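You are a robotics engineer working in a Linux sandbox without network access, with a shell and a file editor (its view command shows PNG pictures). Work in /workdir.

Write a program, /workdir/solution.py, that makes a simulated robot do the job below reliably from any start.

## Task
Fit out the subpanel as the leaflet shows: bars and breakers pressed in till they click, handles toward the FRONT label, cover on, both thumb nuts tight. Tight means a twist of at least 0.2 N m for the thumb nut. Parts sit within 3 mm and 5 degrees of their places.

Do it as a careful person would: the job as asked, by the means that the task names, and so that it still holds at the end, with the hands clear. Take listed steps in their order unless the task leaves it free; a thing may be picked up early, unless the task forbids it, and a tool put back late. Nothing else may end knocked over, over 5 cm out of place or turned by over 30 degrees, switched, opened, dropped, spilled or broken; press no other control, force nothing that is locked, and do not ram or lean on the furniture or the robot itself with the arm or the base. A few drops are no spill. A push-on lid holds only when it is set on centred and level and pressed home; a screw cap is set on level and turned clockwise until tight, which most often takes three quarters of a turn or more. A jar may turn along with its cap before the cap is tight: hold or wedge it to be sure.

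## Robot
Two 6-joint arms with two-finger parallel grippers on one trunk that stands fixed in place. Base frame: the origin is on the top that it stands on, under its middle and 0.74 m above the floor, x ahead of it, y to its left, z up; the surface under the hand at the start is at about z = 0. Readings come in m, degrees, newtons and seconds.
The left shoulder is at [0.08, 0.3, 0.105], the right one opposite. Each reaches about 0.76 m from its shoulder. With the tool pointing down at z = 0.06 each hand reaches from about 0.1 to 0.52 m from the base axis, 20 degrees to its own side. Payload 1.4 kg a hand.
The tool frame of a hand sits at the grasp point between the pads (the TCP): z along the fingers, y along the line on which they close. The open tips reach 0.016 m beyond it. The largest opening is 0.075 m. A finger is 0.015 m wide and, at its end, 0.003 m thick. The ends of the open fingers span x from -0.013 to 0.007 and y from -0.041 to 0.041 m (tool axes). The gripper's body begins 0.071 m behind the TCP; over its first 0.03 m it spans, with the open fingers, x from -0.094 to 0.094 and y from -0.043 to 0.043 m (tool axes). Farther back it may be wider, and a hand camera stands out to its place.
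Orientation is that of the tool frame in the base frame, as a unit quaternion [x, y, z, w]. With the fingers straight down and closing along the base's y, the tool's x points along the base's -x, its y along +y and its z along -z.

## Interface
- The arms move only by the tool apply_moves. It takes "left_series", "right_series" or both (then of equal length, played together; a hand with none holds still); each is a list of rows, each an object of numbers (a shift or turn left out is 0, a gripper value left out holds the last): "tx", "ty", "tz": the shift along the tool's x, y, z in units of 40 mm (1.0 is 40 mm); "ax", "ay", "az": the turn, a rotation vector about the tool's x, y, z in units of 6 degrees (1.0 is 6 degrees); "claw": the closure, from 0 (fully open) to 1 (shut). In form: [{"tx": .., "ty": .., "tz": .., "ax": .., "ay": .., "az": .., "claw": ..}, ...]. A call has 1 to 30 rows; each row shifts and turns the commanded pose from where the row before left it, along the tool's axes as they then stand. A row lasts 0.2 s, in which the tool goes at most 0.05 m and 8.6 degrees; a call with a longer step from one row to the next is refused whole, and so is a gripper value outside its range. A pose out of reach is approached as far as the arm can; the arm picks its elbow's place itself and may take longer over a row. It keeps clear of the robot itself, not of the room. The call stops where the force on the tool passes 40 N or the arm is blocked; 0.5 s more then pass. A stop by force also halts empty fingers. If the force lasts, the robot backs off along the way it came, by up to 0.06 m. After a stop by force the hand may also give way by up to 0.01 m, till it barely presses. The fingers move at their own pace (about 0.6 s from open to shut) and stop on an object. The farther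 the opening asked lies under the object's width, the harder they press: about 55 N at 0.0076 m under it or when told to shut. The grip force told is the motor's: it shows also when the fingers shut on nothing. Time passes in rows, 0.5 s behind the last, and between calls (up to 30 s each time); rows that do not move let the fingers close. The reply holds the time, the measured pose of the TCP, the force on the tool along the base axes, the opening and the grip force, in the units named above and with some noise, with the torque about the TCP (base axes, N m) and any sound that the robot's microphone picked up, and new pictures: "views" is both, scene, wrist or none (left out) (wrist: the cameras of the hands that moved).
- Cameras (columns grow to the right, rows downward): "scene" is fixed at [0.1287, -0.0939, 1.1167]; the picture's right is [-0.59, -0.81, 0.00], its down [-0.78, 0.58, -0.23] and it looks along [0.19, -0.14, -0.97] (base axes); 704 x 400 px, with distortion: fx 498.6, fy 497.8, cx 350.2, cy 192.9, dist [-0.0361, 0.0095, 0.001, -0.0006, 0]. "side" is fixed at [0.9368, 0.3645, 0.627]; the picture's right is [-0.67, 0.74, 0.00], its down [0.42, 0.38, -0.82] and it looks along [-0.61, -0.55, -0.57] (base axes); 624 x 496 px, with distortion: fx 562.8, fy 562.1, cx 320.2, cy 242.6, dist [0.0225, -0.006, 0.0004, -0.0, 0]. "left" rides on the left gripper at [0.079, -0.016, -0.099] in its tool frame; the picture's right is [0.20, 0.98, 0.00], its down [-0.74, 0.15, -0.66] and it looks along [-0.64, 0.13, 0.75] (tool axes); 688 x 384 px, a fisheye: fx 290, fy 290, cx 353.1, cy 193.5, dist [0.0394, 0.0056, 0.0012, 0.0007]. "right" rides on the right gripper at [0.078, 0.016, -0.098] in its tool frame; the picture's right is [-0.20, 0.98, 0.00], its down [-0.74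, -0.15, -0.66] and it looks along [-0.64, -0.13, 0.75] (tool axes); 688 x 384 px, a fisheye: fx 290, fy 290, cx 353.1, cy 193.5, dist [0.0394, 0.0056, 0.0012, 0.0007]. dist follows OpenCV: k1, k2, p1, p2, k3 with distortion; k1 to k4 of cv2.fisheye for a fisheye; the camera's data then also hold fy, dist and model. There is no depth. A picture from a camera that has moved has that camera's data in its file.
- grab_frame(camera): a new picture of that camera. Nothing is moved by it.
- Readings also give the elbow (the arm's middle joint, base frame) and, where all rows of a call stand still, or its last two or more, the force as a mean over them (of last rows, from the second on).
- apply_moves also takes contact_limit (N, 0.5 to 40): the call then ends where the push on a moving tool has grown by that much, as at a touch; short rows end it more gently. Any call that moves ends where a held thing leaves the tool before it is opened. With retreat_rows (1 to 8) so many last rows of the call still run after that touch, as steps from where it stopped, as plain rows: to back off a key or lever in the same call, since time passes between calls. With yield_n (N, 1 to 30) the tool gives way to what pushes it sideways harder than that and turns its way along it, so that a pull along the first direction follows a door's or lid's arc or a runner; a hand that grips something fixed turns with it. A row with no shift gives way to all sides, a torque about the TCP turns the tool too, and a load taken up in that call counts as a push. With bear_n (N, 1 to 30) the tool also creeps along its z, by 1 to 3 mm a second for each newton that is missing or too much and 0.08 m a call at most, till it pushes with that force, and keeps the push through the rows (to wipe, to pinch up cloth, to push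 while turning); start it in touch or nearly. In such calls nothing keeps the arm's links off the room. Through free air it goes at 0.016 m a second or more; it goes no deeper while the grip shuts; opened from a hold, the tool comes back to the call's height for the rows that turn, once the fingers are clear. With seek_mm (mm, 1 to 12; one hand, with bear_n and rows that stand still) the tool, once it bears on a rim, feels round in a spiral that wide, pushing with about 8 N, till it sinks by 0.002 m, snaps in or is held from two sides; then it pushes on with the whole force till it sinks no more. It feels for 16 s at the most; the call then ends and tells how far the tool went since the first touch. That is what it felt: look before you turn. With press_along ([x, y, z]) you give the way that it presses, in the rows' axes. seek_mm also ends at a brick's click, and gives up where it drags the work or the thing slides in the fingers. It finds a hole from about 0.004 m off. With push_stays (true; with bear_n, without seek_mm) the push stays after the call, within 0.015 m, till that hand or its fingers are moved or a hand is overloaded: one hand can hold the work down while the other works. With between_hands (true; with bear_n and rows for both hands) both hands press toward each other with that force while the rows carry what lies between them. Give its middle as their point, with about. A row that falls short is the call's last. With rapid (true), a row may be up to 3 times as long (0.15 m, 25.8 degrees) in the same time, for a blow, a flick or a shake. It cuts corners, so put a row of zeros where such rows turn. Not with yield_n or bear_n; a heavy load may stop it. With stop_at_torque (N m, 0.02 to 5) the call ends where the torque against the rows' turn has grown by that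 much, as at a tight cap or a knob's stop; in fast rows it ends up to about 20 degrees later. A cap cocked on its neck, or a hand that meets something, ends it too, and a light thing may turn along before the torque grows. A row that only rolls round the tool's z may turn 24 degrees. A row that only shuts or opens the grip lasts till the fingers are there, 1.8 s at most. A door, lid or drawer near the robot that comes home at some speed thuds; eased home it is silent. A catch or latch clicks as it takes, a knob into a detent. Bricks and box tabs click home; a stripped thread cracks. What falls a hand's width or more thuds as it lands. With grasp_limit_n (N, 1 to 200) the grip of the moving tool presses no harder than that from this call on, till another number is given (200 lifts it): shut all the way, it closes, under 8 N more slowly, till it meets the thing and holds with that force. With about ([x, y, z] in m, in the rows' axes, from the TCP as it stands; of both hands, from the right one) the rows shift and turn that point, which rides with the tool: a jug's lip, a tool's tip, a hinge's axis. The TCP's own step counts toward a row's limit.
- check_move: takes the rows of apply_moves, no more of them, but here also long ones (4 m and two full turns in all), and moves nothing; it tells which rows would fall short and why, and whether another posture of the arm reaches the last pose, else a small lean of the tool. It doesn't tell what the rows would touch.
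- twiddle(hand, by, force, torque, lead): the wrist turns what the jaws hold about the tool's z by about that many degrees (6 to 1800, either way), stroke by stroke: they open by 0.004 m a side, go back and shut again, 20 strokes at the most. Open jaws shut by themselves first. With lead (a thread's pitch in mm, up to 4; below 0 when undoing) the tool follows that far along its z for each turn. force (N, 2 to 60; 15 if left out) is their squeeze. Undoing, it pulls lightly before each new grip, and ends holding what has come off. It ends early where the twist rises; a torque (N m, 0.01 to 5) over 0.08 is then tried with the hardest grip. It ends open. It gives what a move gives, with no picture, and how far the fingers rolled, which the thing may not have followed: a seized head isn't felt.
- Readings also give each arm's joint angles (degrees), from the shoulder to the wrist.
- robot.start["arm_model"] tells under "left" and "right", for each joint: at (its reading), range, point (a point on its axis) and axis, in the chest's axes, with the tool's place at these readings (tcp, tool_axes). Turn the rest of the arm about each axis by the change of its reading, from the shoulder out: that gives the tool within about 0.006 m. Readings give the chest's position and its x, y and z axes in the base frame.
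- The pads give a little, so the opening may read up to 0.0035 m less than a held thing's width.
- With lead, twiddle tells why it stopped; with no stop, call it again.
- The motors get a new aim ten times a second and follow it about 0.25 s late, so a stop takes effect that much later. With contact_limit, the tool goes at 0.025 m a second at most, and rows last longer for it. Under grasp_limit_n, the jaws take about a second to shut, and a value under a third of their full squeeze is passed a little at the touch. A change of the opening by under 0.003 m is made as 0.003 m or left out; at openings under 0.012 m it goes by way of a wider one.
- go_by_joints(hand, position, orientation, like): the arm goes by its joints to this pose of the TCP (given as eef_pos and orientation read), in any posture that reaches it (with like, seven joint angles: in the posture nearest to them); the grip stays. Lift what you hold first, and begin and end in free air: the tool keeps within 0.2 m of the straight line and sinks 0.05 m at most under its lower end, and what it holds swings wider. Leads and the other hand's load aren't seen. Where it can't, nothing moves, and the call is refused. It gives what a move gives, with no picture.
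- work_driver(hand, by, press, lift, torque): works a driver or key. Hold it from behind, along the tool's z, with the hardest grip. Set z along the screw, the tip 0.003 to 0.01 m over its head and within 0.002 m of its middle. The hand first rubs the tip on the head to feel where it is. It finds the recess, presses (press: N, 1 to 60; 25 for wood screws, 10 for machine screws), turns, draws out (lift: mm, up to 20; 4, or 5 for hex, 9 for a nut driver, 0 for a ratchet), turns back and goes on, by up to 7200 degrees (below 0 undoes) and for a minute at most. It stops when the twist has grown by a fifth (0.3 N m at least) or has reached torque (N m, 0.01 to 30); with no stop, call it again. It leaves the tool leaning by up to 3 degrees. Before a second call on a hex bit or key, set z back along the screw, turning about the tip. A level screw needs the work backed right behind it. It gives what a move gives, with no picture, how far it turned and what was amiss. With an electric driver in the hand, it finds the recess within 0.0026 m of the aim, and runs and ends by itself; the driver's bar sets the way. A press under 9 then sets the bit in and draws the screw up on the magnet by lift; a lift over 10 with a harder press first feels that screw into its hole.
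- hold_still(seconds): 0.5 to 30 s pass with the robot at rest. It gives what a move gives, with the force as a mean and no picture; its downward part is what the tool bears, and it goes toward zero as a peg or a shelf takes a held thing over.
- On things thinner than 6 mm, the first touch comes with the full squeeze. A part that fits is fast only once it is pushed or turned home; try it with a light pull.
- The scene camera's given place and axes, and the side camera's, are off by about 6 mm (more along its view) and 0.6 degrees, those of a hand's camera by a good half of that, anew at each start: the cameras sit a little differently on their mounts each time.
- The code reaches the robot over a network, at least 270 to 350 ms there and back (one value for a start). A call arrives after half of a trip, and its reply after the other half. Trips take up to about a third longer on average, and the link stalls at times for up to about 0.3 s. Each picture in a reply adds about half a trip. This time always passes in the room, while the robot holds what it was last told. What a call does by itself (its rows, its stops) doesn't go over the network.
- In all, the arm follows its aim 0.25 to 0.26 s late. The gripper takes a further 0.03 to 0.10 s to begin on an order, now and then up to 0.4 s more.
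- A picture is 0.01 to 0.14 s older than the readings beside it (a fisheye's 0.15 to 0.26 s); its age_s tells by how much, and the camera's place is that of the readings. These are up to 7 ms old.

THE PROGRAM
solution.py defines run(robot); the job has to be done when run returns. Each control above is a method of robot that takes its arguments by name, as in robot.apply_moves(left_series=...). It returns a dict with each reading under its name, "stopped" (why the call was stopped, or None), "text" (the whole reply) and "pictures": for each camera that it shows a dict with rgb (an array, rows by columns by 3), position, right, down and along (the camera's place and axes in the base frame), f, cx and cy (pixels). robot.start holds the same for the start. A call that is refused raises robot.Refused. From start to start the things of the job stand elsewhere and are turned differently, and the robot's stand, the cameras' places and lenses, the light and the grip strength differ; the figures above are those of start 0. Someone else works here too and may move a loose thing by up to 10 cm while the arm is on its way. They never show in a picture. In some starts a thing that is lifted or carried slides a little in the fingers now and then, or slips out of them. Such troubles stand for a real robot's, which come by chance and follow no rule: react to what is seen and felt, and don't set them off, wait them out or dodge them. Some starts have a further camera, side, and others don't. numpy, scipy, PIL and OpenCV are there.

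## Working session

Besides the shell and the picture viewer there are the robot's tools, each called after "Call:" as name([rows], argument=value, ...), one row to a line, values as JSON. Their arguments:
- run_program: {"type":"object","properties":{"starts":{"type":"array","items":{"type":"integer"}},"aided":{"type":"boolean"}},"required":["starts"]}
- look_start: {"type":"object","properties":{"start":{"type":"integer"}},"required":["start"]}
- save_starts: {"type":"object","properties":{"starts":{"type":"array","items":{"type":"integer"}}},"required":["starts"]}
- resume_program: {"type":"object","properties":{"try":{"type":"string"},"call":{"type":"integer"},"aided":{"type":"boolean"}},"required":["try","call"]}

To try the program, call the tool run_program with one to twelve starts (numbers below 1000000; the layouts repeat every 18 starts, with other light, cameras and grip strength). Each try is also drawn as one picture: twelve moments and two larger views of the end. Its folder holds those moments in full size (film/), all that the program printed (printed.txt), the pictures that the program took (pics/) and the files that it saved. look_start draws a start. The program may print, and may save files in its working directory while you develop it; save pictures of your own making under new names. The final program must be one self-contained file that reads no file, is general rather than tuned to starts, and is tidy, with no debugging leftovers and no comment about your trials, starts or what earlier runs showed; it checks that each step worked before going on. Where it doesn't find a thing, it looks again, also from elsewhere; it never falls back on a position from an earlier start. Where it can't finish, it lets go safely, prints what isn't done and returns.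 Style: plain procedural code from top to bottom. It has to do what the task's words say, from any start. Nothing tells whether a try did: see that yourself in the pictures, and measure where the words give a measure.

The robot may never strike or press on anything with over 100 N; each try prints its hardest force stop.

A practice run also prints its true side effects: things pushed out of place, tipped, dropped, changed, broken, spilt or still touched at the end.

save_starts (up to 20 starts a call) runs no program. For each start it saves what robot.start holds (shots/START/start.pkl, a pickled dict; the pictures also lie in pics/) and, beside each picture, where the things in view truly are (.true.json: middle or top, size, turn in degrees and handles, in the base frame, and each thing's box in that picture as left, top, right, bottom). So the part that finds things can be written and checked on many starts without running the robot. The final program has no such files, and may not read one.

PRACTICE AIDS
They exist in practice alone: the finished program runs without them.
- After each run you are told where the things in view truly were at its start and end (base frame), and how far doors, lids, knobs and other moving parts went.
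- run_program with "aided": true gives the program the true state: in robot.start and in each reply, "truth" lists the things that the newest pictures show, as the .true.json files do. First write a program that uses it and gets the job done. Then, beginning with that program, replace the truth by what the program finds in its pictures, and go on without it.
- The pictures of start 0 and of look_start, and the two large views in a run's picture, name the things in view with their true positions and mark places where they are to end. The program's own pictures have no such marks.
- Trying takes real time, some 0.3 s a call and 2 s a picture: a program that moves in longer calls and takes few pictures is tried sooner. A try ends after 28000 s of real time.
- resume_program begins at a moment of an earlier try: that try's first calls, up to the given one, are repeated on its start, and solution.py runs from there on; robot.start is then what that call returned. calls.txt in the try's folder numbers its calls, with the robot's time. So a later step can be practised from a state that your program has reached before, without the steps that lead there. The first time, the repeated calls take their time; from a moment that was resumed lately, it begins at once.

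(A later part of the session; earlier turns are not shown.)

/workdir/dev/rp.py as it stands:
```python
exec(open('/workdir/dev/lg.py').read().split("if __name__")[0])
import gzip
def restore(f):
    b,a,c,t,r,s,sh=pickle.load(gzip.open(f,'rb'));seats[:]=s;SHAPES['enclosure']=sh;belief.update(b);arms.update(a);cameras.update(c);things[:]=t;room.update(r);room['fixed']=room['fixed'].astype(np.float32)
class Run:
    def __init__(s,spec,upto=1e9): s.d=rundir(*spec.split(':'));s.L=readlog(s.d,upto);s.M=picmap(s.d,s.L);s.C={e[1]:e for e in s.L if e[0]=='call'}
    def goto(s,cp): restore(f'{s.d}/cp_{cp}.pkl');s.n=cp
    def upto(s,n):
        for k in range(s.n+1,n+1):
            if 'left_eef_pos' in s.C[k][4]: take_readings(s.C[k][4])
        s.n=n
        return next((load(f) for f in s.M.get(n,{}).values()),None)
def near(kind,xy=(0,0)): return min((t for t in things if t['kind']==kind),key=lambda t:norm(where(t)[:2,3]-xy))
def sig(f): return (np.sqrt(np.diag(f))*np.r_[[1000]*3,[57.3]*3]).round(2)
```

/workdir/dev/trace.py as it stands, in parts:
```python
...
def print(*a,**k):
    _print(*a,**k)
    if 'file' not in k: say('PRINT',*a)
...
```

View /workdir/v/m2.png

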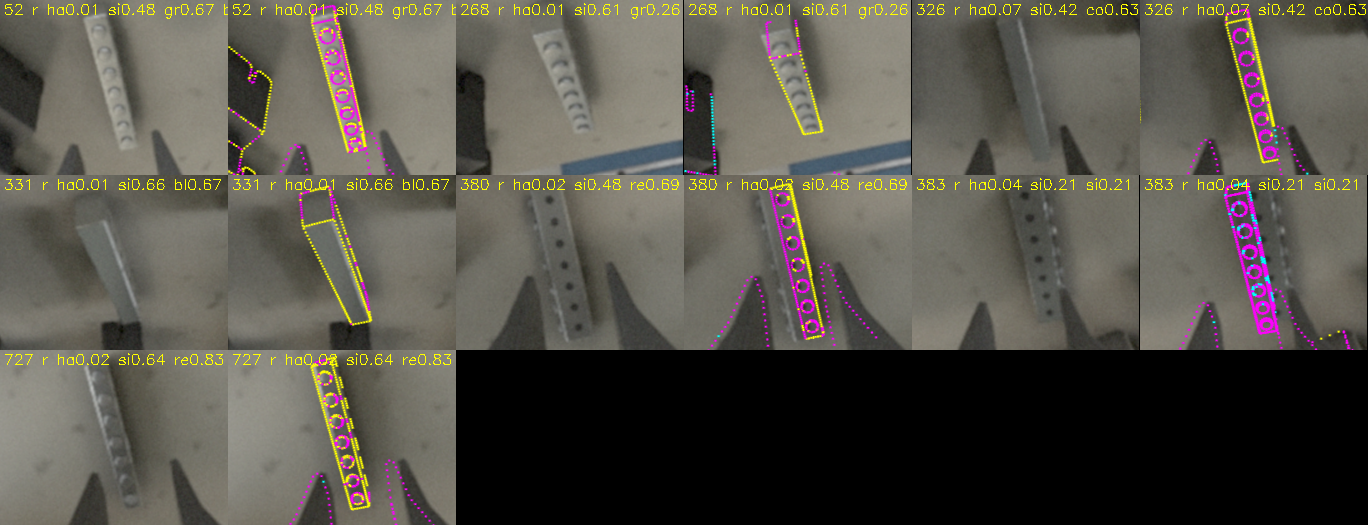

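View /workdir/v/m1.png

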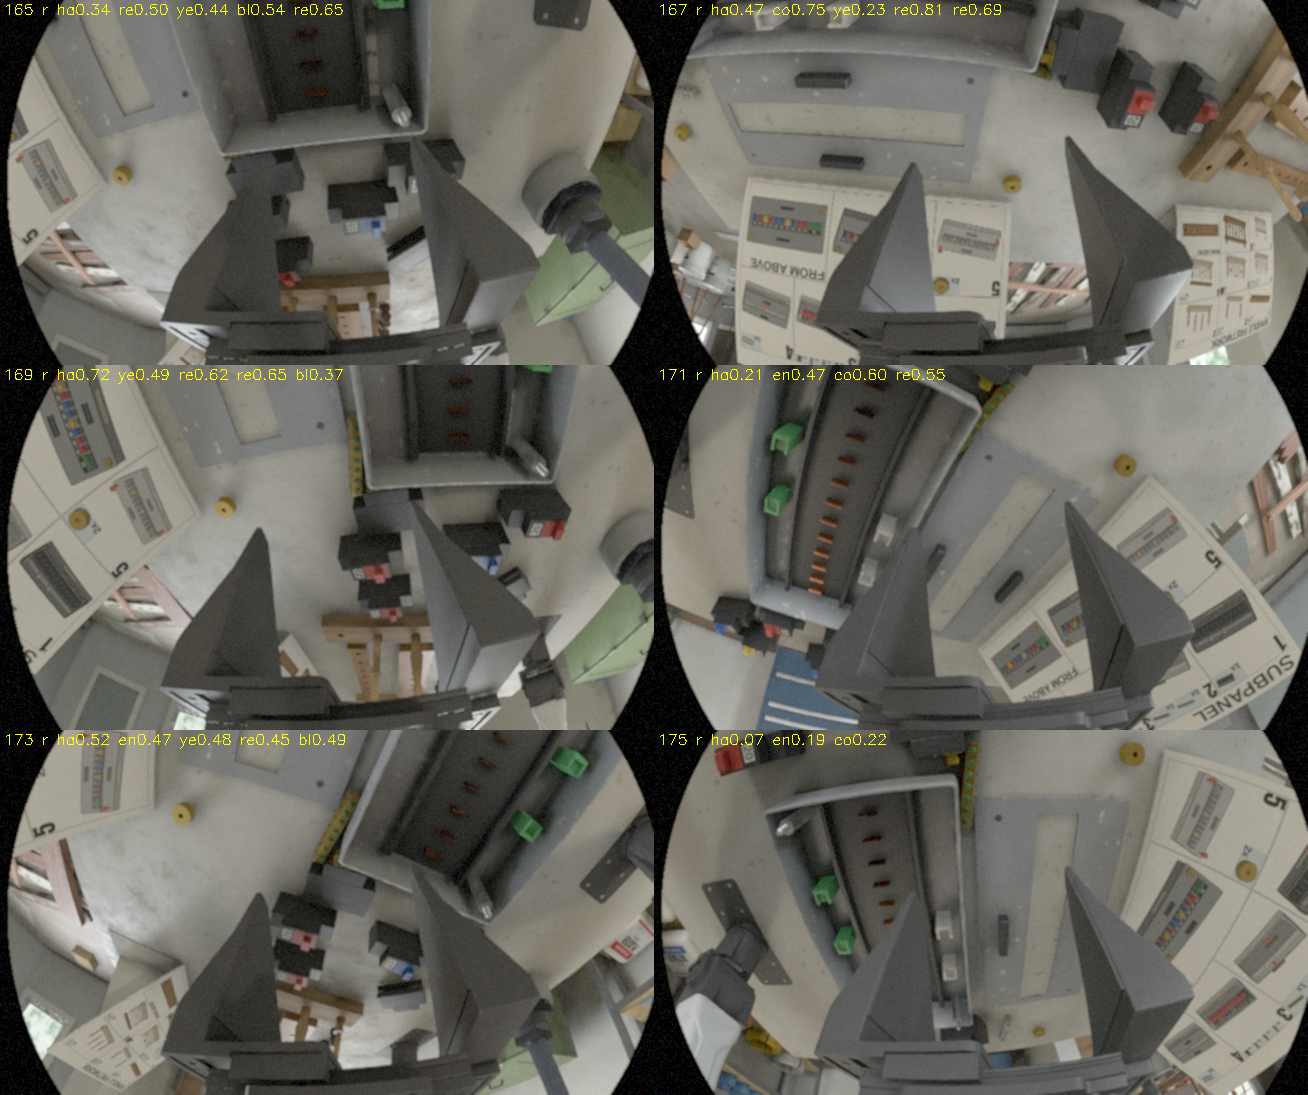

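```bash
cd /workdir; export OMP_NUM_THREADS=1; cat src/30_belief.py; sed -n 120,272p src/40_vision.py; cat > /tmp/t6.py <<'EOF'
exec(open('/workdir/dev/rp.py').read())
R=Run('046:118',120)
for e in R.L:
    if e[0]=='fit' and e[3] in('hand','enclosure') and e[2]!='scene': print(e[1],e[2],e[3],f"su {e[4]['support']:.2f} n {e[4]['count']:.0f} sur {e[4]['surprise']:.1f}",e[4]['good'])
EOF
python /tmp/t6.py | head -70
```

```text
# ---------------------------------------------------------------- what is believed
# A frame has a pose in its parent (None: the base) and six entries in the filter for that pose's
# error. An arm's tool frame also has the joints' errors: for each joint an offset, and gains on
# its gravity torque, on the sign of that torque and on the side of its backlash.

JOINT_ERROR_MEAN = np.array([[0, 0, 0, 0, 0, 0], [0, .07, 0, .33, .3, 0], [0, 0, 0, .07, .22, .1],
                             [-.1, -.02, -.02, -.03, -.05, -.01]])
JOINT_ERROR_SIGMA = np.array([[1, .8, .8, 2.5, 2.5, 3], [0, .04, .06, .12, .4, .1], [0, .05, .05, .1, .15, .25],
                              [.04, .02, .02, .03, .03, .03]])
TOOL_WANDER = spread(1.0, 1.0, 0.8, 0.2, 0.2, 0.25)

belief = {"covariance": np.zeros((0, 0)), "frames": []}
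arms = {}
cameras = {}
things = []
seats = []


def grow_filter(covariance):
    """Make room in the filter for new errors and return their indices."""
    old, new = len(belief["covariance"]), len(covariance)
    belief["covariance"] = np.pad(belief["covariance"], (0, new))
    belief["covariance"][old:, old:] = covariance
    return np.arange(old, old + new)


def new_frame(parent, pose, covariance, **more):
    frame = {"parent": parent, "pose": pose, "at": grow_filter(covariance), **more}
    belief["frames"].append(frame)
    return frame


def reset_frame(frame, parent, pose, covariance):
    """Put a frame somewhere else and forget what was known about it."""
    frame.update(parent=parent, pose=pose)
    belief["covariance"][frame["at"]] = belief["covariance"][:, frame["at"]] = 0
    loosen(frame, covariance)


def turn_frame(frame, turn):
    """Describe a symmetric thing by a frame that is turned so in it."""
    at, change = frame["at"], adjoint(inv(turn))
    frame["pose"] = frame["pose"] @ turn
    belief["covariance"][at] = change @ belief["covariance"][at]
    belief["covariance"][:, at] = belief["covariance"][:, at] @ change.T


def loosen(frame, covariance):
    belief["covariance"][np.ix_(frame["at"], frame["at"])] += covariance


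def on_table(pose, millimetres, degrees):
    """Covariance, in its own frame, of a thing that may slide and turn on the table."""
    to_own = adjoint(inv(pose) @ shift(*pose[:3, 3]))
    return to_own @ spread(millimetres, millimetres, 0.15, 0.1, 0.1, degrees) @ to_own.T


def about_tcp(pose, *sigmas):
    """Covariance, in its own frame, of a held thing that may shift along and turn about the tool's axes."""
    to_own = adjoint(inv(pose))
    return to_own @ spread(*sigmas) @ to_own.T


def joint_features(arm, joints):
    torque = gravity_torques(links(arm["hand"], joints))
    return np.array([np.ones(6), torque, np.tanh(torque / 0.15), arm["lash"]])


def locate(frame):
    """Pose of a frame in the base, and its base-frame twist for each error in the filter."""
    if frame is None:
        return np.eye(4), np.zeros((6, len(belief["covariance"])))
    pose, slope = locate(frame["parent"])
    if "joints" in frame:
        features = frame["features"]
        chain = links(frame["hand"], frame["joints"] + (frame["errors"] * features).sum(0))
        twists = np.radians(adjoint(pose) @ joint_twists(chain))
        slope[:, frame["errors_at"]] = (twists[:, None] * features).reshape(6, -1)
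        pose = pose @ chain[-1]
    pose = pose @ frame["pose"]
    slope[:, frame["at"]] = adjoint(pose)
    return pose, slope


def where(frame):
    return locate(frame)[0]


def correct(errors):
    for frame in belief["frames"]:
        frame["pose"] = frame["pose"] @ from_twist(errors[frame["at"]])
        if "joints" in frame:
            frame["errors"] = frame["errors"] + errors[frame["errors_at"]].reshape(4, 6)


def relative(frame, camera):
    """Pose of a frame in a camera, and its twist in its own axes for each error in the filter."""
    (pose, slope), (eye, eye_slope) = locate(frame), locate(camera)
    return inv(eye) @ pose, adjoint(inv(pose)) @ (slope - eye_slope)


def learn(frame, camera, fit):
    """Take a fitted pose of a frame in a camera into the filter."""
    slope = relative(frame, camera)[1]
    gain = belief["covariance"] @ slope.T @ inv(fit["prior"])
    covariance = belief["covariance"] - gain @ (fit["prior"] - fit["posterior"]) @ gain.T
    belief["covariance"] = (covariance + covariance.T) / 2
    for _ in range(2):
        correct(gain @ to_twist(inv(relative(frame, camera)[0]) @ fit["pose"]))


def read_tool(reply, hand):
    pose = shift(*reply[hand + "_eef_pos"])
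    pose[:3, :3] = Rotation.from_quat(reply[hand + "_orientation"]).as_matrix()
    return pose


def read_joints(reply, hand):
    """Joint angles from the readings, with their rounding evened out against the tool's pose."""
    told, side = reply[hand + "_joint angles"], SIDE[hand]
    joints = np.array([-side * told[0], told[1], told[3], told[4], side * (told[5] - 90), -side * told[6]])
    tool, read = forward(hand, joints), read_tool(reply, hand)
    miss = np.r_[read[:3, 3] - tool[:3, 3], to_twist(read @ inv(tool))[3:], np.zeros(6)]
    weight = np.repeat([1 / 6e-5, 1 / 9e-4, 1 / 7e-4, 1 / 7e-4], 3)
    slope = np.r_[jacobian(hand, joints), np.eye(6)]
    return joints + np.degrees(np.linalg.lstsq(slope * weight[:, None], miss * weight, rcond=None)[0])


def picture_pose(picture):
    pose = shift(*picture["position"])
    u, _, v = np.linalg.svd(np.array([picture["right"], picture["down"], picture["along"]]).T)
    pose[:3, :3] = u @ v
    return pose


def set_up(start):
    """Begin the filter with both arms and all cameras as they are read at the start."""
    belief.update(covariance=np.zeros((0, 0)), frames=[])
    things.clear()
    cameras.clear()
    for hand in SIDE:
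        foot = shift(*shoulder(hand)[:2])
        about_foot = adjoint(foot)
        base = new_frame(None, foot @ spin(Y, -0.8) @ inv(foot),
                         about_foot @ spread(8, 4, 2, 0.3, 0.7, 0.2) @ about_foot.T)
        arm = arms[hand] = new_frame(base, np.eye(4), TOOL_WANDER, hand=hand, joints=read_joints(start, hand),
                                     errors=JOINT_ERROR_MEAN.copy(), lash=np.zeros(6), sag=np.zeros(6),
                                     aim=read_tool(start, hand), adrift=True, holds=None, grasp=None, latched=False,
                                     width=None)
        arm["errors_at"] = grow_filter(np.diag(JOINT_ERROR_SIGMA.ravel() ** 2))
    for name, picture in start["pictures"].items():
        if name in arms:
            mount = inv(read_tool(start, name)) @ picture_pose(picture)
            cameras[name] = new_frame(arms[name], mount, spread(2.5, 2.5, 5, 0.35, 0.35, 0.35))
        else:
            cameras[name] = new_frame(None, picture_pose(picture), spread(5, 5, 10, 0.5, 0.5, 0.5))
    take_readings(start)


def take_readings(reply):
    """Follow the arms to their new readings; what was known of a tool's wander fades as it moves."""
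    for hand, arm in arms.items():
        joints = read_joints(reply, hand)
        distance, angle = apart(forward(hand, arm["joints"]), forward(hand, joints))
        kept = np.exp(-distance / 0.15 - angle / 45)
        belief["covariance"][arm["at"]] *= kept
        belief["covariance"][:, arm["at"]] *= kept
        loosen(arm, (1 - kept ** 2) * TOOL_WANDER)
        arm["pose"] = from_twist(kept * to_twist(arm["pose"]))
        arm["lash"] = np.clip(arm["lash"] + (joints - arm["joints"]) / 0.1, -1, 1)
        arm.update(joints=joints, features=joint_features(arm, joints), told=reply[hand + "_joint angles"])
        width = reply[hand + "_width"]
        if arm["width"] is None or abs(width - arm["width"]) > 2e-4:
            arm.update(width=width, shape=gripper_shape(width))


def joints_for(arm, pose):
    """The joint readings at which the tool truly has this pose (or these poses, near each other)."""
    joints = inverse(arm["hand"], inv(arm["parent"]["pose"]) @ pose @ inv(arm["pose"]))
    flat = joints.reshape(-1, 6)
    reached = flat[np.isfinite(flat).all(1)]
    features = joint_features(arm, reached[len(reached) // 2]) if len(reached) else arm["features"]
    return joints - (arm["errors"] * features).sum(0)


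def tool_at(arm, joints):
    """The true poses of the tool at these joint readings."""
    offset = (arm["errors"] * arm["features"]).sum(0)
    return arm["parent"]["pose"] @ forward(arm["hand"], joints + offset) @ arm["pose"]


    repainted = (np.abs(colour[0] - colour[1]).max(1) > 10) | (body[0] != body[1]) | rim
    shown &= repainted | ((normal[0] * normal[1]).sum(1) < 0.7)
    if "joints" in frame:
        shown &= (body[:2] != 0).any(0) & (points[:, Z] > -0.03)
    lit = colour * (0.72 + 0.28 * upward)[..., None]
    contrast = lit[1] - lit[0]
    contrast -= 0.75 * contrast.mean(1, keepdims=True) * (colour[:2] == BRASS).all(-1).any(0)[:, None]
    strength = norm(contrast, axis=1)
    trust = np.clip(strength / 80, np.maximum(0.3 + 0.2 * rim, 0.7 * np.abs(bluer)), 1)
    edges = {"points": points, "pixels": pixels, "across": across, "trust": trust, "bluer": bluer,
             "hue": contrast / (strength[:, None] + 1e-6), "signed": strength > 60 + 70 * mirror.any(0)}
    return {key: values[shown] for key, values in edges.items()}


def pixel_slopes(picture, pose, points):
    """How each point's pixel moves with each entry of a twist in the thing's own frame."""
    here = project(picture, transform(pose, points))
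    return np.stack([(project(picture, transform(pose @ from_twist(step * 1e-5), points)) - here) / 1e-5
                     for step in np.eye(6)], -1)


def blueness(colours):
    """How blue colours are, in light or in shade."""
    return colours @ np.float32((-0.5, -0.5, 1)) / (colours.mean(-1) + 25)


def colour_slopes(picture, blur):
    """The picture's gradients at one blur: of its colours, relative to the local brightness, and of its blueness."""
    if ("slopes", blur) not in picture:
        soft = cv2.GaussianBlur(picture["rgb"].astype(np.float32), (0, 0), blur)
        light, blue = soft.mean(2, keepdims=True) + 25, 6 * blueness(soft)
        both = [np.dstack([cv2.Sobel(soft, -1, *way) / light, cv2.Sobel(blue, -1, *way)]) for way in ((1, 0), (0, 1))]
        picture["slopes", blur] = np.dstack(both).reshape(-1, 8) * (blur * 0.31)
    return picture["slopes", blur]


def edge_scores(picture, edges, pixels, blur):
    """How well the picture's gradients agree with each edge point, for many sets of pixels to lay them on."""
    height, width = picture["rgb"].shape[:2]
    by_blue, across = edges["bluer"] != 0, edges["across"]
    hue = np.c_[np.where(edges["signed"][:, None], edges["hue"], 0.58) * ~by_blue[:, None], edges["bluer"]]
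    wanted = np.concatenate([hue * across[:, :1], hue * across[:, 1:]], 1).astype(np.float32)
    u, v = np.moveaxis(np.clip(np.rint(pixels), 0, (width - 1, height - 1)).astype(np.int32), -1, 0)
    found = np.einsum("knc,nc->kn", colour_slopes(picture, blur)[v * width + u], wanted)
    return np.where(edges["signed"] | by_blue, np.clip(found, -0.1, 0.45), np.minimum(np.abs(found), 0.25))


def search(picture, edges, slopes, tries):
    """Annealed random search for the unit-normal parameters that lay the edges best on the picture's."""
    random = np.random.default_rng(0)
    chosen = random.permutation(np.flatnonzero(edges["trust"] >= min(0.55, np.quantile(edges["trust"], 0.7))))[:200]
    edges = {key: values[chosen] for key, values in edges.items()}
    across, slopes = edges["across"], slopes[chosen]
    moves = np.einsum("nc,ncp->np", across, slopes)
    guesses = np.r_[np.zeros((1, 6)), random.normal(size=(tries, 6))]
    finest = np.clip(np.sqrt((moves ** 2).sum(1).mean()) / 2, 1.3, 3.0)
    for stage, blur in enumerate(np.minimum([3, 3, 2, 2, 1.3, 1.3], np.ceil(finest) if finest > 1.3 else 1.3)):
        pixels = edges["pixels"] + (guesses @ slopes.reshape(-1, 6).T).reshape(len(guesses), -1, 2)
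        score = edge_scores(picture, edges, pixels, blur).mean(1) - 0.002 * (guesses ** 2).sum(1)
        best = guesses[np.argsort(-score)[:30 - 5 * stage]]
        scatter = np.linalg.cholesky(inv(3 * np.eye(6) + moves.T @ moves / len(moves) * 3.7 / blur ** 2))
        copies = np.repeat(best, 400 // len(best), 0)
        guesses = np.r_[best, copies + random.normal(size=copies.shape) @ scatter.T]
    return best[0]


def match_edges(picture, edges, reach):
    """For each edge point: how far across it the picture's edge lies, and how clear that edge is (0 to 1)."""
    if "soft" not in picture:
        picture["soft"] = cv2.GaussianBlur(picture["rgb"].astype(np.float32), (0, 0), 0.6)
    steps = np.arange(-reach - 0.5, reach + 0.51, 0.5)
    across = edges["across"][:, None]
    line = edges["pixels"][:, None] + across * steps[:, None]
    profile = sum(cv2.remap(picture["soft"], (line + aside * across[..., ::-1] * (1, -1)).astype(np.float32), None,
                            cv2.INTER_LINEAR, borderMode=cv2.BORDER_REPLICATE) for aside in (-1, 0, 1)) / 3
    change = profile[:, 2:] - profile[:, :-2]
    response = np.where(edges["signed"][:, None], np.einsum("nsc,nc->ns", change, edges["hue"]), norm(change, axis=2))
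    response /= profile[:, 1:-1].mean(2) + 25
    before, middle, after = response[:, :-2], response[:, 1:-1], response[:, 2:]
    peaks = (middle >= after) & (middle > before)
    best = np.where(peaks, middle * np.exp(-(steps[2:-2] / reach) ** 2), -1).argmax(1)[:, None]
    a, b, c, peak = (np.take_along_axis(v, best, 1)[:, 0] for v in (before, middle, after, peaks))
    offset = steps[2:-2][best[:, 0]] + 0.5 * np.clip(0.5 * (a - c) / np.minimum(a - 2 * b + c, -1e-6), -0.5, 0.5)
    return offset, np.clip((b - 0.03) / 0.12, 0, 1) * peak


def fit_pose(picture, scene, frame, guess, prior):
    """The pose in the camera at which the frame's edges agree best with the picture and with the prior.

    Its "support" is the share of the edges that the picture confirms. None if too little of it is in view.
    """
    shape = frame["shape"]
    gap = np.clip(shape["radius"] * picture["f"] / norm(transform(guess, shape["middle"])) / 35, 1.5, 5)
    pose, edges = guess, outline(picture, scene, frame, guess, gap)
    if len(edges["points"]) < 20:
        return None
    scatter = np.linalg.cholesky(prior) * 1.3
    slopes = pixel_slopes(picture, pose, edges["points"]) @ scatter
    doubt = np.sqrt((slopes ** 2).sum((1, 2)).mean())
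    if doubt > 1.5:
        pose = pose @ from_twist(scatter @ search(picture, edges, slopes, int(np.clip(15 * doubt ** 2, 300, 3000))))
    firmness = inv(prior)
    for reach in (3.0, 2.0, 1.5):
        if doubt > 1.5 and reach > 1.5:
            edges = outline(picture, scene, frame, pose, gap)
            if len(edges["points"]) < 20:
                return None
        edges["pixels"] = project(picture, transform(pose, edges["points"]))
        offset, clarity = match_edges(picture, edges, reach)
        trust = edges["trust"]
        moves = np.einsum("nc,ncp->np", edges["across"], pixel_slopes(picture, pose, edges["points"]))
        strayed, step = to_twist(inv(guess) @ pose), np.zeros(6)
        for _ in range(4):
            miss = offset - moves @ step
            weight = trust * clarity / (1 + (3 * miss / reach) ** 2)
            information = moves.T * weight * min(1, 40 / max(weight.sum(), 1)) / 0.4 ** 2
            step = np.linalg.solve(information @ moves + firmness, information @ offset - firmness @ strayed)
        pose = pose @ from_twist(step)
    agreed = np.minimum(2 * clarity, 1) * (np.abs(offset - moves @ step) < 0.8)
    if edges["bluer"].any():
        tinted = np.clip(edge_scores(picture, edges, edges["pixels"][None], 1.3)[0] / 0.15, 0, 1)
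        agreed = np.where(edges["bluer"], (agreed + tinted) / 2, agreed)
    strayed = to_twist(inv(guess) @ pose)
    return {"pose": pose, "prior": prior, "posterior": inv(information @ moves + firmness),
            "support": agreed @ trust ** 2 / (trust ** 2).sum(), "count": (trust ** 2).sum() * gap,
            "surprise": np.sqrt(strayed @ firmness @ strayed)}


def measure(picture, camera, frame, slack=0.0):
    """Fit a frame where the filter expects it, give or take some slack."""
    guess, slope = relative(frame, camera)
    prior = slope @ belief["covariance"] @ slope.T + MODEL_ERROR + slack
    return fit_pose(picture, scenery(camera), frame, guess, prior)


def sight(picture, camera, frame, slack=None):
    """Measure a frame and, if the fit is good, learn from it. Returns the fit, or None if it isn't in view.

    With slack, a frame that fits clearly better a little off its place is taken to have slid there.
    """
    fit = measure(picture, camera, frame)
    if fit and slack is not None and (fit["support"] < 0.85 or fit["surprise"] > 4):
        slid = measure(picture, camera, frame, slack)
        if slid and slid["support"] > max(fit["support"] + 0.06 * (fit["surprise"] < 4), SURE_FIT):
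            loosen(frame, slack)
            fit = slid
    if fit:
        fit["good"] = fit["support"] > GOOD_FIT - 0.1 * (frame.get("kind") == "enclosure") and fit["surprise"] < 6
        if fit["good"]:
            learn(frame, camera, fit)
    return fit


0 None hand su 0.92 n 445 sur 1.8 True
0 None hand su 0.43 n 410 sur 3.1 True
9 left hand su 0.85 n 298 sur 1.3 True
9 left enclosure su 0.56 n 3010 sur 0.7 True
11 left hand su 0.95 n 405 sur 1.3 True
11 left enclosure su 0.64 n 3098 sur 1.2 True
13 left hand su 0.77 n 345 sur 1.1 True
13 left enclosure su 0.56 n 2425 sur 1.2 True
17 right hand su 0.25 n 414 sur 0.5 False
17 right enclosure su 0.45 n 1860 sur 2.9 True
19 right hand su 0.67 n 252 sur 1.2 True
19 right enclosure su 0.55 n 3044 sur 6.5 False
21 right hand su 0.38 n 414 sur 1.3 False
23 right hand su 0.28 n 415 sur 1.2 False
25 right hand su 0.46 n 415 sur 1.2 True
27 right hand su 0.19 n 415 sur 0.5 False
29 right hand su 0.46 n 415 sur 1.4 True
31 right hand su 0.44 n 411 sur 1.3 True
36 left hand su 0.58 n 396 sur 0.5 True
36 left enclosure su 0.46 n 478 sur 1.1 True
41 right hand su 0.30 n 306 sur 1.0 False
41 right enclosure su 0.57 n 1478 sur 2.4 True
43 right hand su 0.24 n 415 sur 1.5 False
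47 left hand su 0.97 n 398 sur 0.8 True
47 left enclosure su 0.67 n 1971 sur 0.9 True
52 right hand su 0.01 n 393 sur 1.4 False
57 right hand su 0.04 n 355 sur 0.1 False
59 right hand su 0.02 n 355 sur 0.2 False
61 right hand su 0.02 n 355 sur 0.5 False
77 right hand su 0.54 n 363 sur 1.6 True
79 right hand su 0.47 n 420 sur 0.8 True
81 right hand su 0.57 n 361 sur 1.0 True
84 left hand su 0.91 n 427 sur 0.6 True
84 left enclosure su 0.69 n 1150 sur 1.0 True
88 right hand su 0.30 n 420 sur 0.8 False
92 left hand su 0.85 n 455 sur 1.4 True
92 left enclosure su 0.72 n 764 sur 1.3 True
95 right hand su 0.38 n 144 sur 0.9 False
95 right enclosure su 0.54 n 3631 sur 4.7 True
97 right hand su 0.42 n 420 sur 1.1 True
101 left hand su 0.99 n 455 sur 0.5 True
105 right hand su 0.50 n 407 sur 1.0 True
107 right hand su 0.56 n 342 sur 0.8 True
109 right hand su 0.32 n 352 sur 1.1 False
109 right enclosure su 0.49 n 2512 sur 7.4 False
111 right hand su 0.28 n 284 sur 0.8 False
113 right hand su 0.13 n 231 sur 2.3 False
113 right enclosure su 0.41 n 1321 sur 8.2 False
118 left hand su 0.94 n 359 sur 0.7 True
118 left enclosure su 0.64 n 1856 sur 1.3 True
120 left hand su 0.91 n 396 sur 0.6 True
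```

```bash
cd /workdir; ls; wc -l src/*.py; cat src/40_vision.py
```

```text
build.py
crop.py
dev
exp
mont.py
pics
runs
shots
solution.py
solution_clean_039.py
src
src_bak_031
src_bak_032
src_bak_037
src_bak_041
src_bak_043
start0
tr.py
v
   158 src/10_geometry.py
   125 src/20_shapes.py
   191 src/30_belief.py
   272 src/40_vision.py
   201 src/50_room.py
   178 src/55_motion.py
    68 src/60_grasps.py
   347 src/65_finding.py
   162 src/67_fallen.py
   232 src/70_survey.py
   236 src/75_planning.py
   398 src/80_handling.py
   107 src/90_main.py
  2675 total
# ---------------------------------------------------------------- seeing

MODEL_ERROR = spread(0.2, 0.2, 0.2, 0.1, 0.1, 0.1)
FISHEYE_RADIUS = 335
GOOD_FIT, SURE_FIT = 0.42, 0.52


def project(picture, points):
    """Pixels of points given in the camera's frame."""
    x, y, z = np.moveaxis(np.asarray(points), -1, 0)
    k = picture["dist"]
    if picture["model"] == "fisheye":
        radius = np.hypot(x, y) + 1e-12
        angle = np.arctan2(radius, z)
        t = angle * angle
        scale = angle * (1 + t * (k[0] + t * (k[1] + t * (k[2] + t * k[3])))) / radius
        u, v = x * scale, y * scale
    else:
        a, b = np.clip(x / np.maximum(z, 1e-3), -2, 2), np.clip(y / np.maximum(z, 1e-3), -2, 2)
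        r = a * a + b * b
        scale = 1 + r * (k[0] + r * (k[1] + r * k[4]))
        u = a * scale + 2 * k[2] * a * b + k[3] * (r + 2 * a * a)
        v = b * scale + k[2] * (r + 2 * b * b) + 2 * k[3] * a * b
    return np.stack([picture["f"] * u + picture["cx"], picture["fy"] * v + picture["cy"]], -1)


def sight_lines(picture, pixels):
    """Unit rays, in the camera's frame, through pixels."""
    centre, focal = np.array([picture["cx"], picture["cy"]]), np.array([picture["f"], picture["fy"]])
    flat = (pixels - centre) / focal
    for _ in range(4):
        if picture["model"] == "fisheye":
            angle = norm(flat, axis=-1, keepdims=True)
            rays = np.concatenate([flat * np.sinc(angle / np.pi), np.cos(angle)], -1)
        else:
            rays = np.concatenate([flat, np.ones_like(flat[..., :1])], -1)
        flat = flat + 0.93 * (pixels - project(picture, rays)) / focal
    return rays / norm(rays, axis=-1, keepdims=True)


def in_picture(picture, pixels, margin=4):
    height, width = picture["rgb"].shape[:2]
    u, v = np.moveaxis(pixels, -1, 0)
    inside = (u > margin) & (u < width - 1 - margin) & (v > margin) & (v < height - 1 - margin)
    if picture["model"] == "fisheye":
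        inside &= np.hypot(u - picture["cx"], v - picture["cy"]) < FISHEYE_RADIUS - margin
    return inside


def scenery(camera, without=()):
    """The grippers and the known things, each with its pose in the camera; and the table's pose there."""
    from_base = inv(where(camera))
    frames = [f for f in [*arms.values(), *things] if not f.get("lost") and not any(f is w for w in without)]
    return {"table": from_base, "bodies": [(frame, from_base @ where(frame)) for frame in frames]}


def cast(scene, rays):
    """For each ray: the distance to what it meets, which body and solid that is, its colour and its normal."""
    up = scene["table"][:3, Z]
    depth = (up @ scene["table"][:3, 3]) / np.minimum(rays @ up, -1e-3) + 2e-4
    body, part = np.full(len(rays), -1), np.full(len(rays), -1)
    colour, normal = np.tile(np.array(TABLE, float), (len(rays), 1)), np.tile(up, (len(rays), 1))
    for number, (frame, pose) in enumerate(scene["bodies"]):
        shape, eye = frame["shape"], inv(pose)[:3, 3]
        local = rays @ pose[:3, :3]
        near = np.flatnonzero(passes_near(local, (shape["middle"] - eye)[None], shape["radius"])[:, 0])
        hits = passes_near(local[near], shape["middles"] - eye, shape["radii"])
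        for k in np.flatnonzero(hits.any(0)):
            planes, i = shape["solids"][k]["planes"], near[hits[:, k]]
            rate = local[i] @ planes[:, :3].T + 1e-12
            reach = -(planes[:, :3] @ eye + planes[:, 3]) / rate
            entries = np.where(rate < 0, reach, -np.inf)
            entry = entries.max(1)
            met = (entry < np.where(rate > 0, reach, np.inf).min(1)) & (entry > 0) & (entry < depth[i])
            i = i[met]
            depth[i], body[i], part[i], colour[i] = entry[met], number, k, shape["solids"][k]["colour"]
            normal[i] = planes[entries[met].argmax(1), :3] @ pose[:3, :3].T
    return depth, body, part, colour, normal


def passes_near(rays, centres, radii):
    """Which rays meet which spheres."""
    outside = (centres ** 2).sum(1) - radii ** 2
    return rays @ centres.T > np.where(outside > 0, np.sqrt(np.abs(outside)), -9.0)


def outline(picture, scene, frame, pose, gap=3.0):
    """Points on the frame's edges that should show in the picture, with the change of colour across each.

    Where that change is slight or one side is a mirror, its sign can't be foretold. Brass keeps only its hue,
    and silver only that it is bluer than the table where it faces up.
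    """
    shape = frame["shape"]
    scene = {"table": scene["table"], "bodies": [(frame, pose)] + [b for b in scene["bodies"] if b[0] is not frame]}
    ends = project(picture, transform(pose, shape["edges"]))
    lengths = norm(ends[:, 1] - ends[:, 0], axis=1)
    counts = np.clip(np.round(lengths / gap), lengths > 0.7, 150).astype(int)
    edge = np.repeat(np.arange(len(counts)), counts)
    along = (np.arange(len(edge)) - np.repeat(np.cumsum(counts) - counts, counts) + 0.5) / counts[edge]
    span = shape["edges"][edge, 1] - shape["edges"][edge, 0]
    points = shape["edges"][edge, 0] + span * along[:, None]
    seen = transform(pose, points)
    pixels = project(picture, seen)
    inside = in_picture(picture, pixels) & (seen[:, Z] > 0.01)
    points, span, seen, pixels, edge = (a[inside] for a in (points, span, seen, pixels, edge))
    across = (project(picture, transform(pose, points + span * 1e-3)) - pixels)[:, ::-1] * (1, -1)
    across /= norm(across, axis=1, keepdims=True) + 1e-12
    step = 1.2 if picture["model"] == "fisheye" else 0.6
    rays = sight_lines(picture, np.concatenate([pixels - step * across, pixels + step * across, pixels]))
    depth, body, part, colour, normal = (a.reshape(3, len(points), *a.shape[1:]) for a in cast(scene, rays))
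    distance = norm(seen, axis=1)
    own = (body[:2] == 0) & (part[:2] == shape["owner"][edge])
    grippers = [k for k, (other, _) in enumerate(scene["bodies"]) if k and "joints" in other]
    shown = (depth[2] > distance - 0.0012) & own.any(0) & (own | (depth[:2] > distance - 0.012)).all(0)
    shown &= ~np.isin(body, grippers).any(0)
    mirror, upward = (colour[:2] == SILVER).all(-1), normal @ scene["table"][:3, Z]
    rim = mirror.any(0) & ((body[0] != body[1]) | (part[0] != part[1]))
    bluer = np.diff(1.0 * (mirror & (upward[:2] > 0.7)), axis=0)[0] * ((body[:2] < 0) | mirror).all(0)
    bluer *= shape["radii"][shape["owner"][edge]] > 0.01
    repainted = (np.abs(colour[0] - colour[1]).max(1) > 10) | (body[0] != body[1]) | rim
    shown &= repainted | ((normal[0] * normal[1]).sum(1) < 0.7)
    if "joints" in frame:
        shown &= (body[:2] != 0).any(0) & (points[:, Z] > -0.03)
    lit = colour * (0.72 + 0.28 * upward)[..., None]
    contrast = lit[1] - lit[0]
    contrast -= 0.75 * contrast.mean(1, keepdims=True) * (colour[:2] == BRASS).all(-1).any(0)[:, None]
    strength = norm(contrast, axis=1)
    trust = np.clip(strength / 80, np.maximum(0.3 + 0.2 * rim, 0.7 * np.abs(bluer)), 1)
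    edges = {"points": points, "pixels": pixels, "across": across, "trust": trust, "bluer": bluer,
             "hue": contrast / (strength[:, None] + 1e-6), "signed": strength > 60 + 70 * mirror.any(0)}
    return {key: values[shown] for key, values in edges.items()}


def pixel_slopes(picture, pose, points):
    """How each point's pixel moves with each entry of a twist in the thing's own frame."""
    here = project(picture, transform(pose, points))
    return np.stack([(project(picture, transform(pose @ from_twist(step * 1e-5), points)) - here) / 1e-5
                     for step in np.eye(6)], -1)


def blueness(colours):
    """How blue colours are, in light or in shade."""
    return colours @ np.float32((-0.5, -0.5, 1)) / (colours.mean(-1) + 25)


def colour_slopes(picture, blur):
    """The picture's gradients at one blur: of its colours, relative to the local brightness, and of its blueness."""
    if ("slopes", blur) not in picture:
        soft = cv2.GaussianBlur(picture["rgb"].astype(np.float32), (0, 0), blur)
        light, blue = soft.mean(2, keepdims=True) + 25, 6 * blueness(soft)
        both = [np.dstack([cv2.Sobel(soft, -1, *way) / light, cv2.Sobel(blue, -1, *way)]) for way in ((1, 0), (0, 1))]
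        picture["slopes", blur] = np.dstack(both).reshape(-1, 8) * (blur * 0.31)
    return picture["slopes", blur]


def edge_scores(picture, edges, pixels, blur):
    """How well the picture's gradients agree with each edge point, for many sets of pixels to lay them on."""
    height, width = picture["rgb"].shape[:2]
    by_blue, across = edges["bluer"] != 0, edges["across"]
    hue = np.c_[np.where(edges["signed"][:, None], edges["hue"], 0.58) * ~by_blue[:, None], edges["bluer"]]
    wanted = np.concatenate([hue * across[:, :1], hue * across[:, 1:]], 1).astype(np.float32)
    u, v = np.moveaxis(np.clip(np.rint(pixels), 0, (width - 1, height - 1)).astype(np.int32), -1, 0)
    found = np.einsum("knc,nc->kn", colour_slopes(picture, blur)[v * width + u], wanted)
    return np.where(edges["signed"] | by_blue, np.clip(found, -0.1, 0.45), np.minimum(np.abs(found), 0.25))


def search(picture, edges, slopes, tries):
    """Annealed random search for the unit-normal parameters that lay the edges best on the picture's."""
    random = np.random.default_rng(0)
    chosen = random.permutation(np.flatnonzero(edges["trust"] >= min(0.55, np.quantile(edges["trust"], 0.7))))[:200]
    edges = {key: values[chosen] for key, values in edges.items()}
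    across, slopes = edges["across"], slopes[chosen]
    moves = np.einsum("nc,ncp->np", across, slopes)
    guesses = np.r_[np.zeros((1, 6)), random.normal(size=(tries, 6))]
    finest = np.clip(np.sqrt((moves ** 2).sum(1).mean()) / 2, 1.3, 3.0)
    for stage, blur in enumerate(np.minimum([3, 3, 2, 2, 1.3, 1.3], np.ceil(finest) if finest > 1.3 else 1.3)):
        pixels = edges["pixels"] + (guesses @ slopes.reshape(-1, 6).T).reshape(len(guesses), -1, 2)
        score = edge_scores(picture, edges, pixels, blur).mean(1) - 0.002 * (guesses ** 2).sum(1)
        best = guesses[np.argsort(-score)[:30 - 5 * stage]]
        scatter = np.linalg.cholesky(inv(3 * np.eye(6) + moves.T @ moves / len(moves) * 3.7 / blur ** 2))
        copies = np.repeat(best, 400 // len(best), 0)
        guesses = np.r_[best, copies + random.normal(size=copies.shape) @ scatter.T]
    return best[0]


def match_edges(picture, edges, reach):
    """For each edge point: how far across it the picture's edge lies, and how clear that edge is (0 to 1)."""
    if "soft" not in picture:
        picture["soft"] = cv2.GaussianBlur(picture["rgb"].astype(np.float32), (0, 0), 0.6)
    steps = np.arange(-reach - 0.5, reach + 0.51, 0.5)
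    across = edges["across"][:, None]
    line = edges["pixels"][:, None] + across * steps[:, None]
    profile = sum(cv2.remap(picture["soft"], (line + aside * across[..., ::-1] * (1, -1)).astype(np.float32), None,
                            cv2.INTER_LINEAR, borderMode=cv2.BORDER_REPLICATE) for aside in (-1, 0, 1)) / 3
    change = profile[:, 2:] - profile[:, :-2]
    response = np.where(edges["signed"][:, None], np.einsum("nsc,nc->ns", change, edges["hue"]), norm(change, axis=2))
    response /= profile[:, 1:-1].mean(2) + 25
    before, middle, after = response[:, :-2], response[:, 1:-1], response[:, 2:]
    peaks = (middle >= after) & (middle > before)
    best = np.where(peaks, middle * np.exp(-(steps[2:-2] / reach) ** 2), -1).argmax(1)[:, None]
    a, b, c, peak = (np.take_along_axis(v, best, 1)[:, 0] for v in (before, middle, after, peaks))
    offset = steps[2:-2][best[:, 0]] + 0.5 * np.clip(0.5 * (a - c) / np.minimum(a - 2 * b + c, -1e-6), -0.5, 0.5)
    return offset, np.clip((b - 0.03) / 0.12, 0, 1) * peak


def fit_pose(picture, scene, frame, guess, prior):
    """The pose in the camera at which the frame's edges agree best with the picture and with the prior.

    Its "support" is the share of the edges that the picture confirms. None if too little of it is in view.
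    """
    shape = frame["shape"]
    gap = np.clip(shape["radius"] * picture["f"] / norm(transform(guess, shape["middle"])) / 35, 1.5, 5)
    pose, edges = guess, outline(picture, scene, frame, guess, gap)
    if len(edges["points"]) < 20:
        return None
    scatter = np.linalg.cholesky(prior) * 1.3
    slopes = pixel_slopes(picture, pose, edges["points"]) @ scatter
    doubt = np.sqrt((slopes ** 2).sum((1, 2)).mean())
    if doubt > 1.5:
        pose = pose @ from_twist(scatter @ search(picture, edges, slopes, int(np.clip(15 * doubt ** 2, 300, 3000))))
    firmness = inv(prior)
    for reach in (3.0, 2.0, 1.5):
        if doubt > 1.5 and reach > 1.5:
            edges = outline(picture, scene, frame, pose, gap)
            if len(edges["points"]) < 20:
                return None
        edges["pixels"] = project(picture, transform(pose, edges["points"]))
        offset, clarity = match_edges(picture, edges, reach)
        trust = edges["trust"]
        moves = np.einsum("nc,ncp->np", edges["across"], pixel_slopes(picture, pose, edges["points"]))
        strayed, step = to_twist(inv(guess) @ pose), np.zeros(6)
        for _ in range(4):
            miss = offset - moves @ step
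            weight = trust * clarity / (1 + (3 * miss / reach) ** 2)
            information = moves.T * weight * min(1, 40 / max(weight.sum(), 1)) / 0.4 ** 2
            step = np.linalg.solve(information @ moves + firmness, information @ offset - firmness @ strayed)
        pose = pose @ from_twist(step)
    agreed = np.minimum(2 * clarity, 1) * (np.abs(offset - moves @ step) < 0.8)
    if edges["bluer"].any():
        tinted = np.clip(edge_scores(picture, edges, edges["pixels"][None], 1.3)[0] / 0.15, 0, 1)
        agreed = np.where(edges["bluer"], (agreed + tinted) / 2, agreed)
    strayed = to_twist(inv(guess) @ pose)
    return {"pose": pose, "prior": prior, "posterior": inv(information @ moves + firmness),
            "support": agreed @ trust ** 2 / (trust ** 2).sum(), "count": (trust ** 2).sum() * gap,
            "surprise": np.sqrt(strayed @ firmness @ strayed)}


def measure(picture, camera, frame, slack=0.0):
    """Fit a frame where the filter expects it, give or take some slack."""
    guess, slope = relative(frame, camera)
    prior = slope @ belief["covariance"] @ slope.T + MODEL_ERROR + slack
    return fit_pose(picture, scenery(camera), frame, guess, prior)


def sight(picture, camera, frame, slack=None):
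    """Measure a frame and, if the fit is good, learn from it. Returns the fit, or None if it isn't in view.

    With slack, a frame that fits clearly better a little off its place is taken to have slid there.
    """
    fit = measure(picture, camera, frame)
    if fit and slack is not None and (fit["support"] < 0.85 or fit["surprise"] > 4):
        slid = measure(picture, camera, frame, slack)
        if slid and slid["support"] > max(fit["support"] + 0.06 * (fit["surprise"] < 4), SURE_FIT):
            loosen(frame, slack)
            fit = slid
    if fit:
        fit["good"] = fit["support"] > GOOD_FIT - 0.1 * (frame.get("kind") == "enclosure") and fit["surprise"] < 6
        if fit["good"]:
            learn(frame, camera, fit)
    return fit
```

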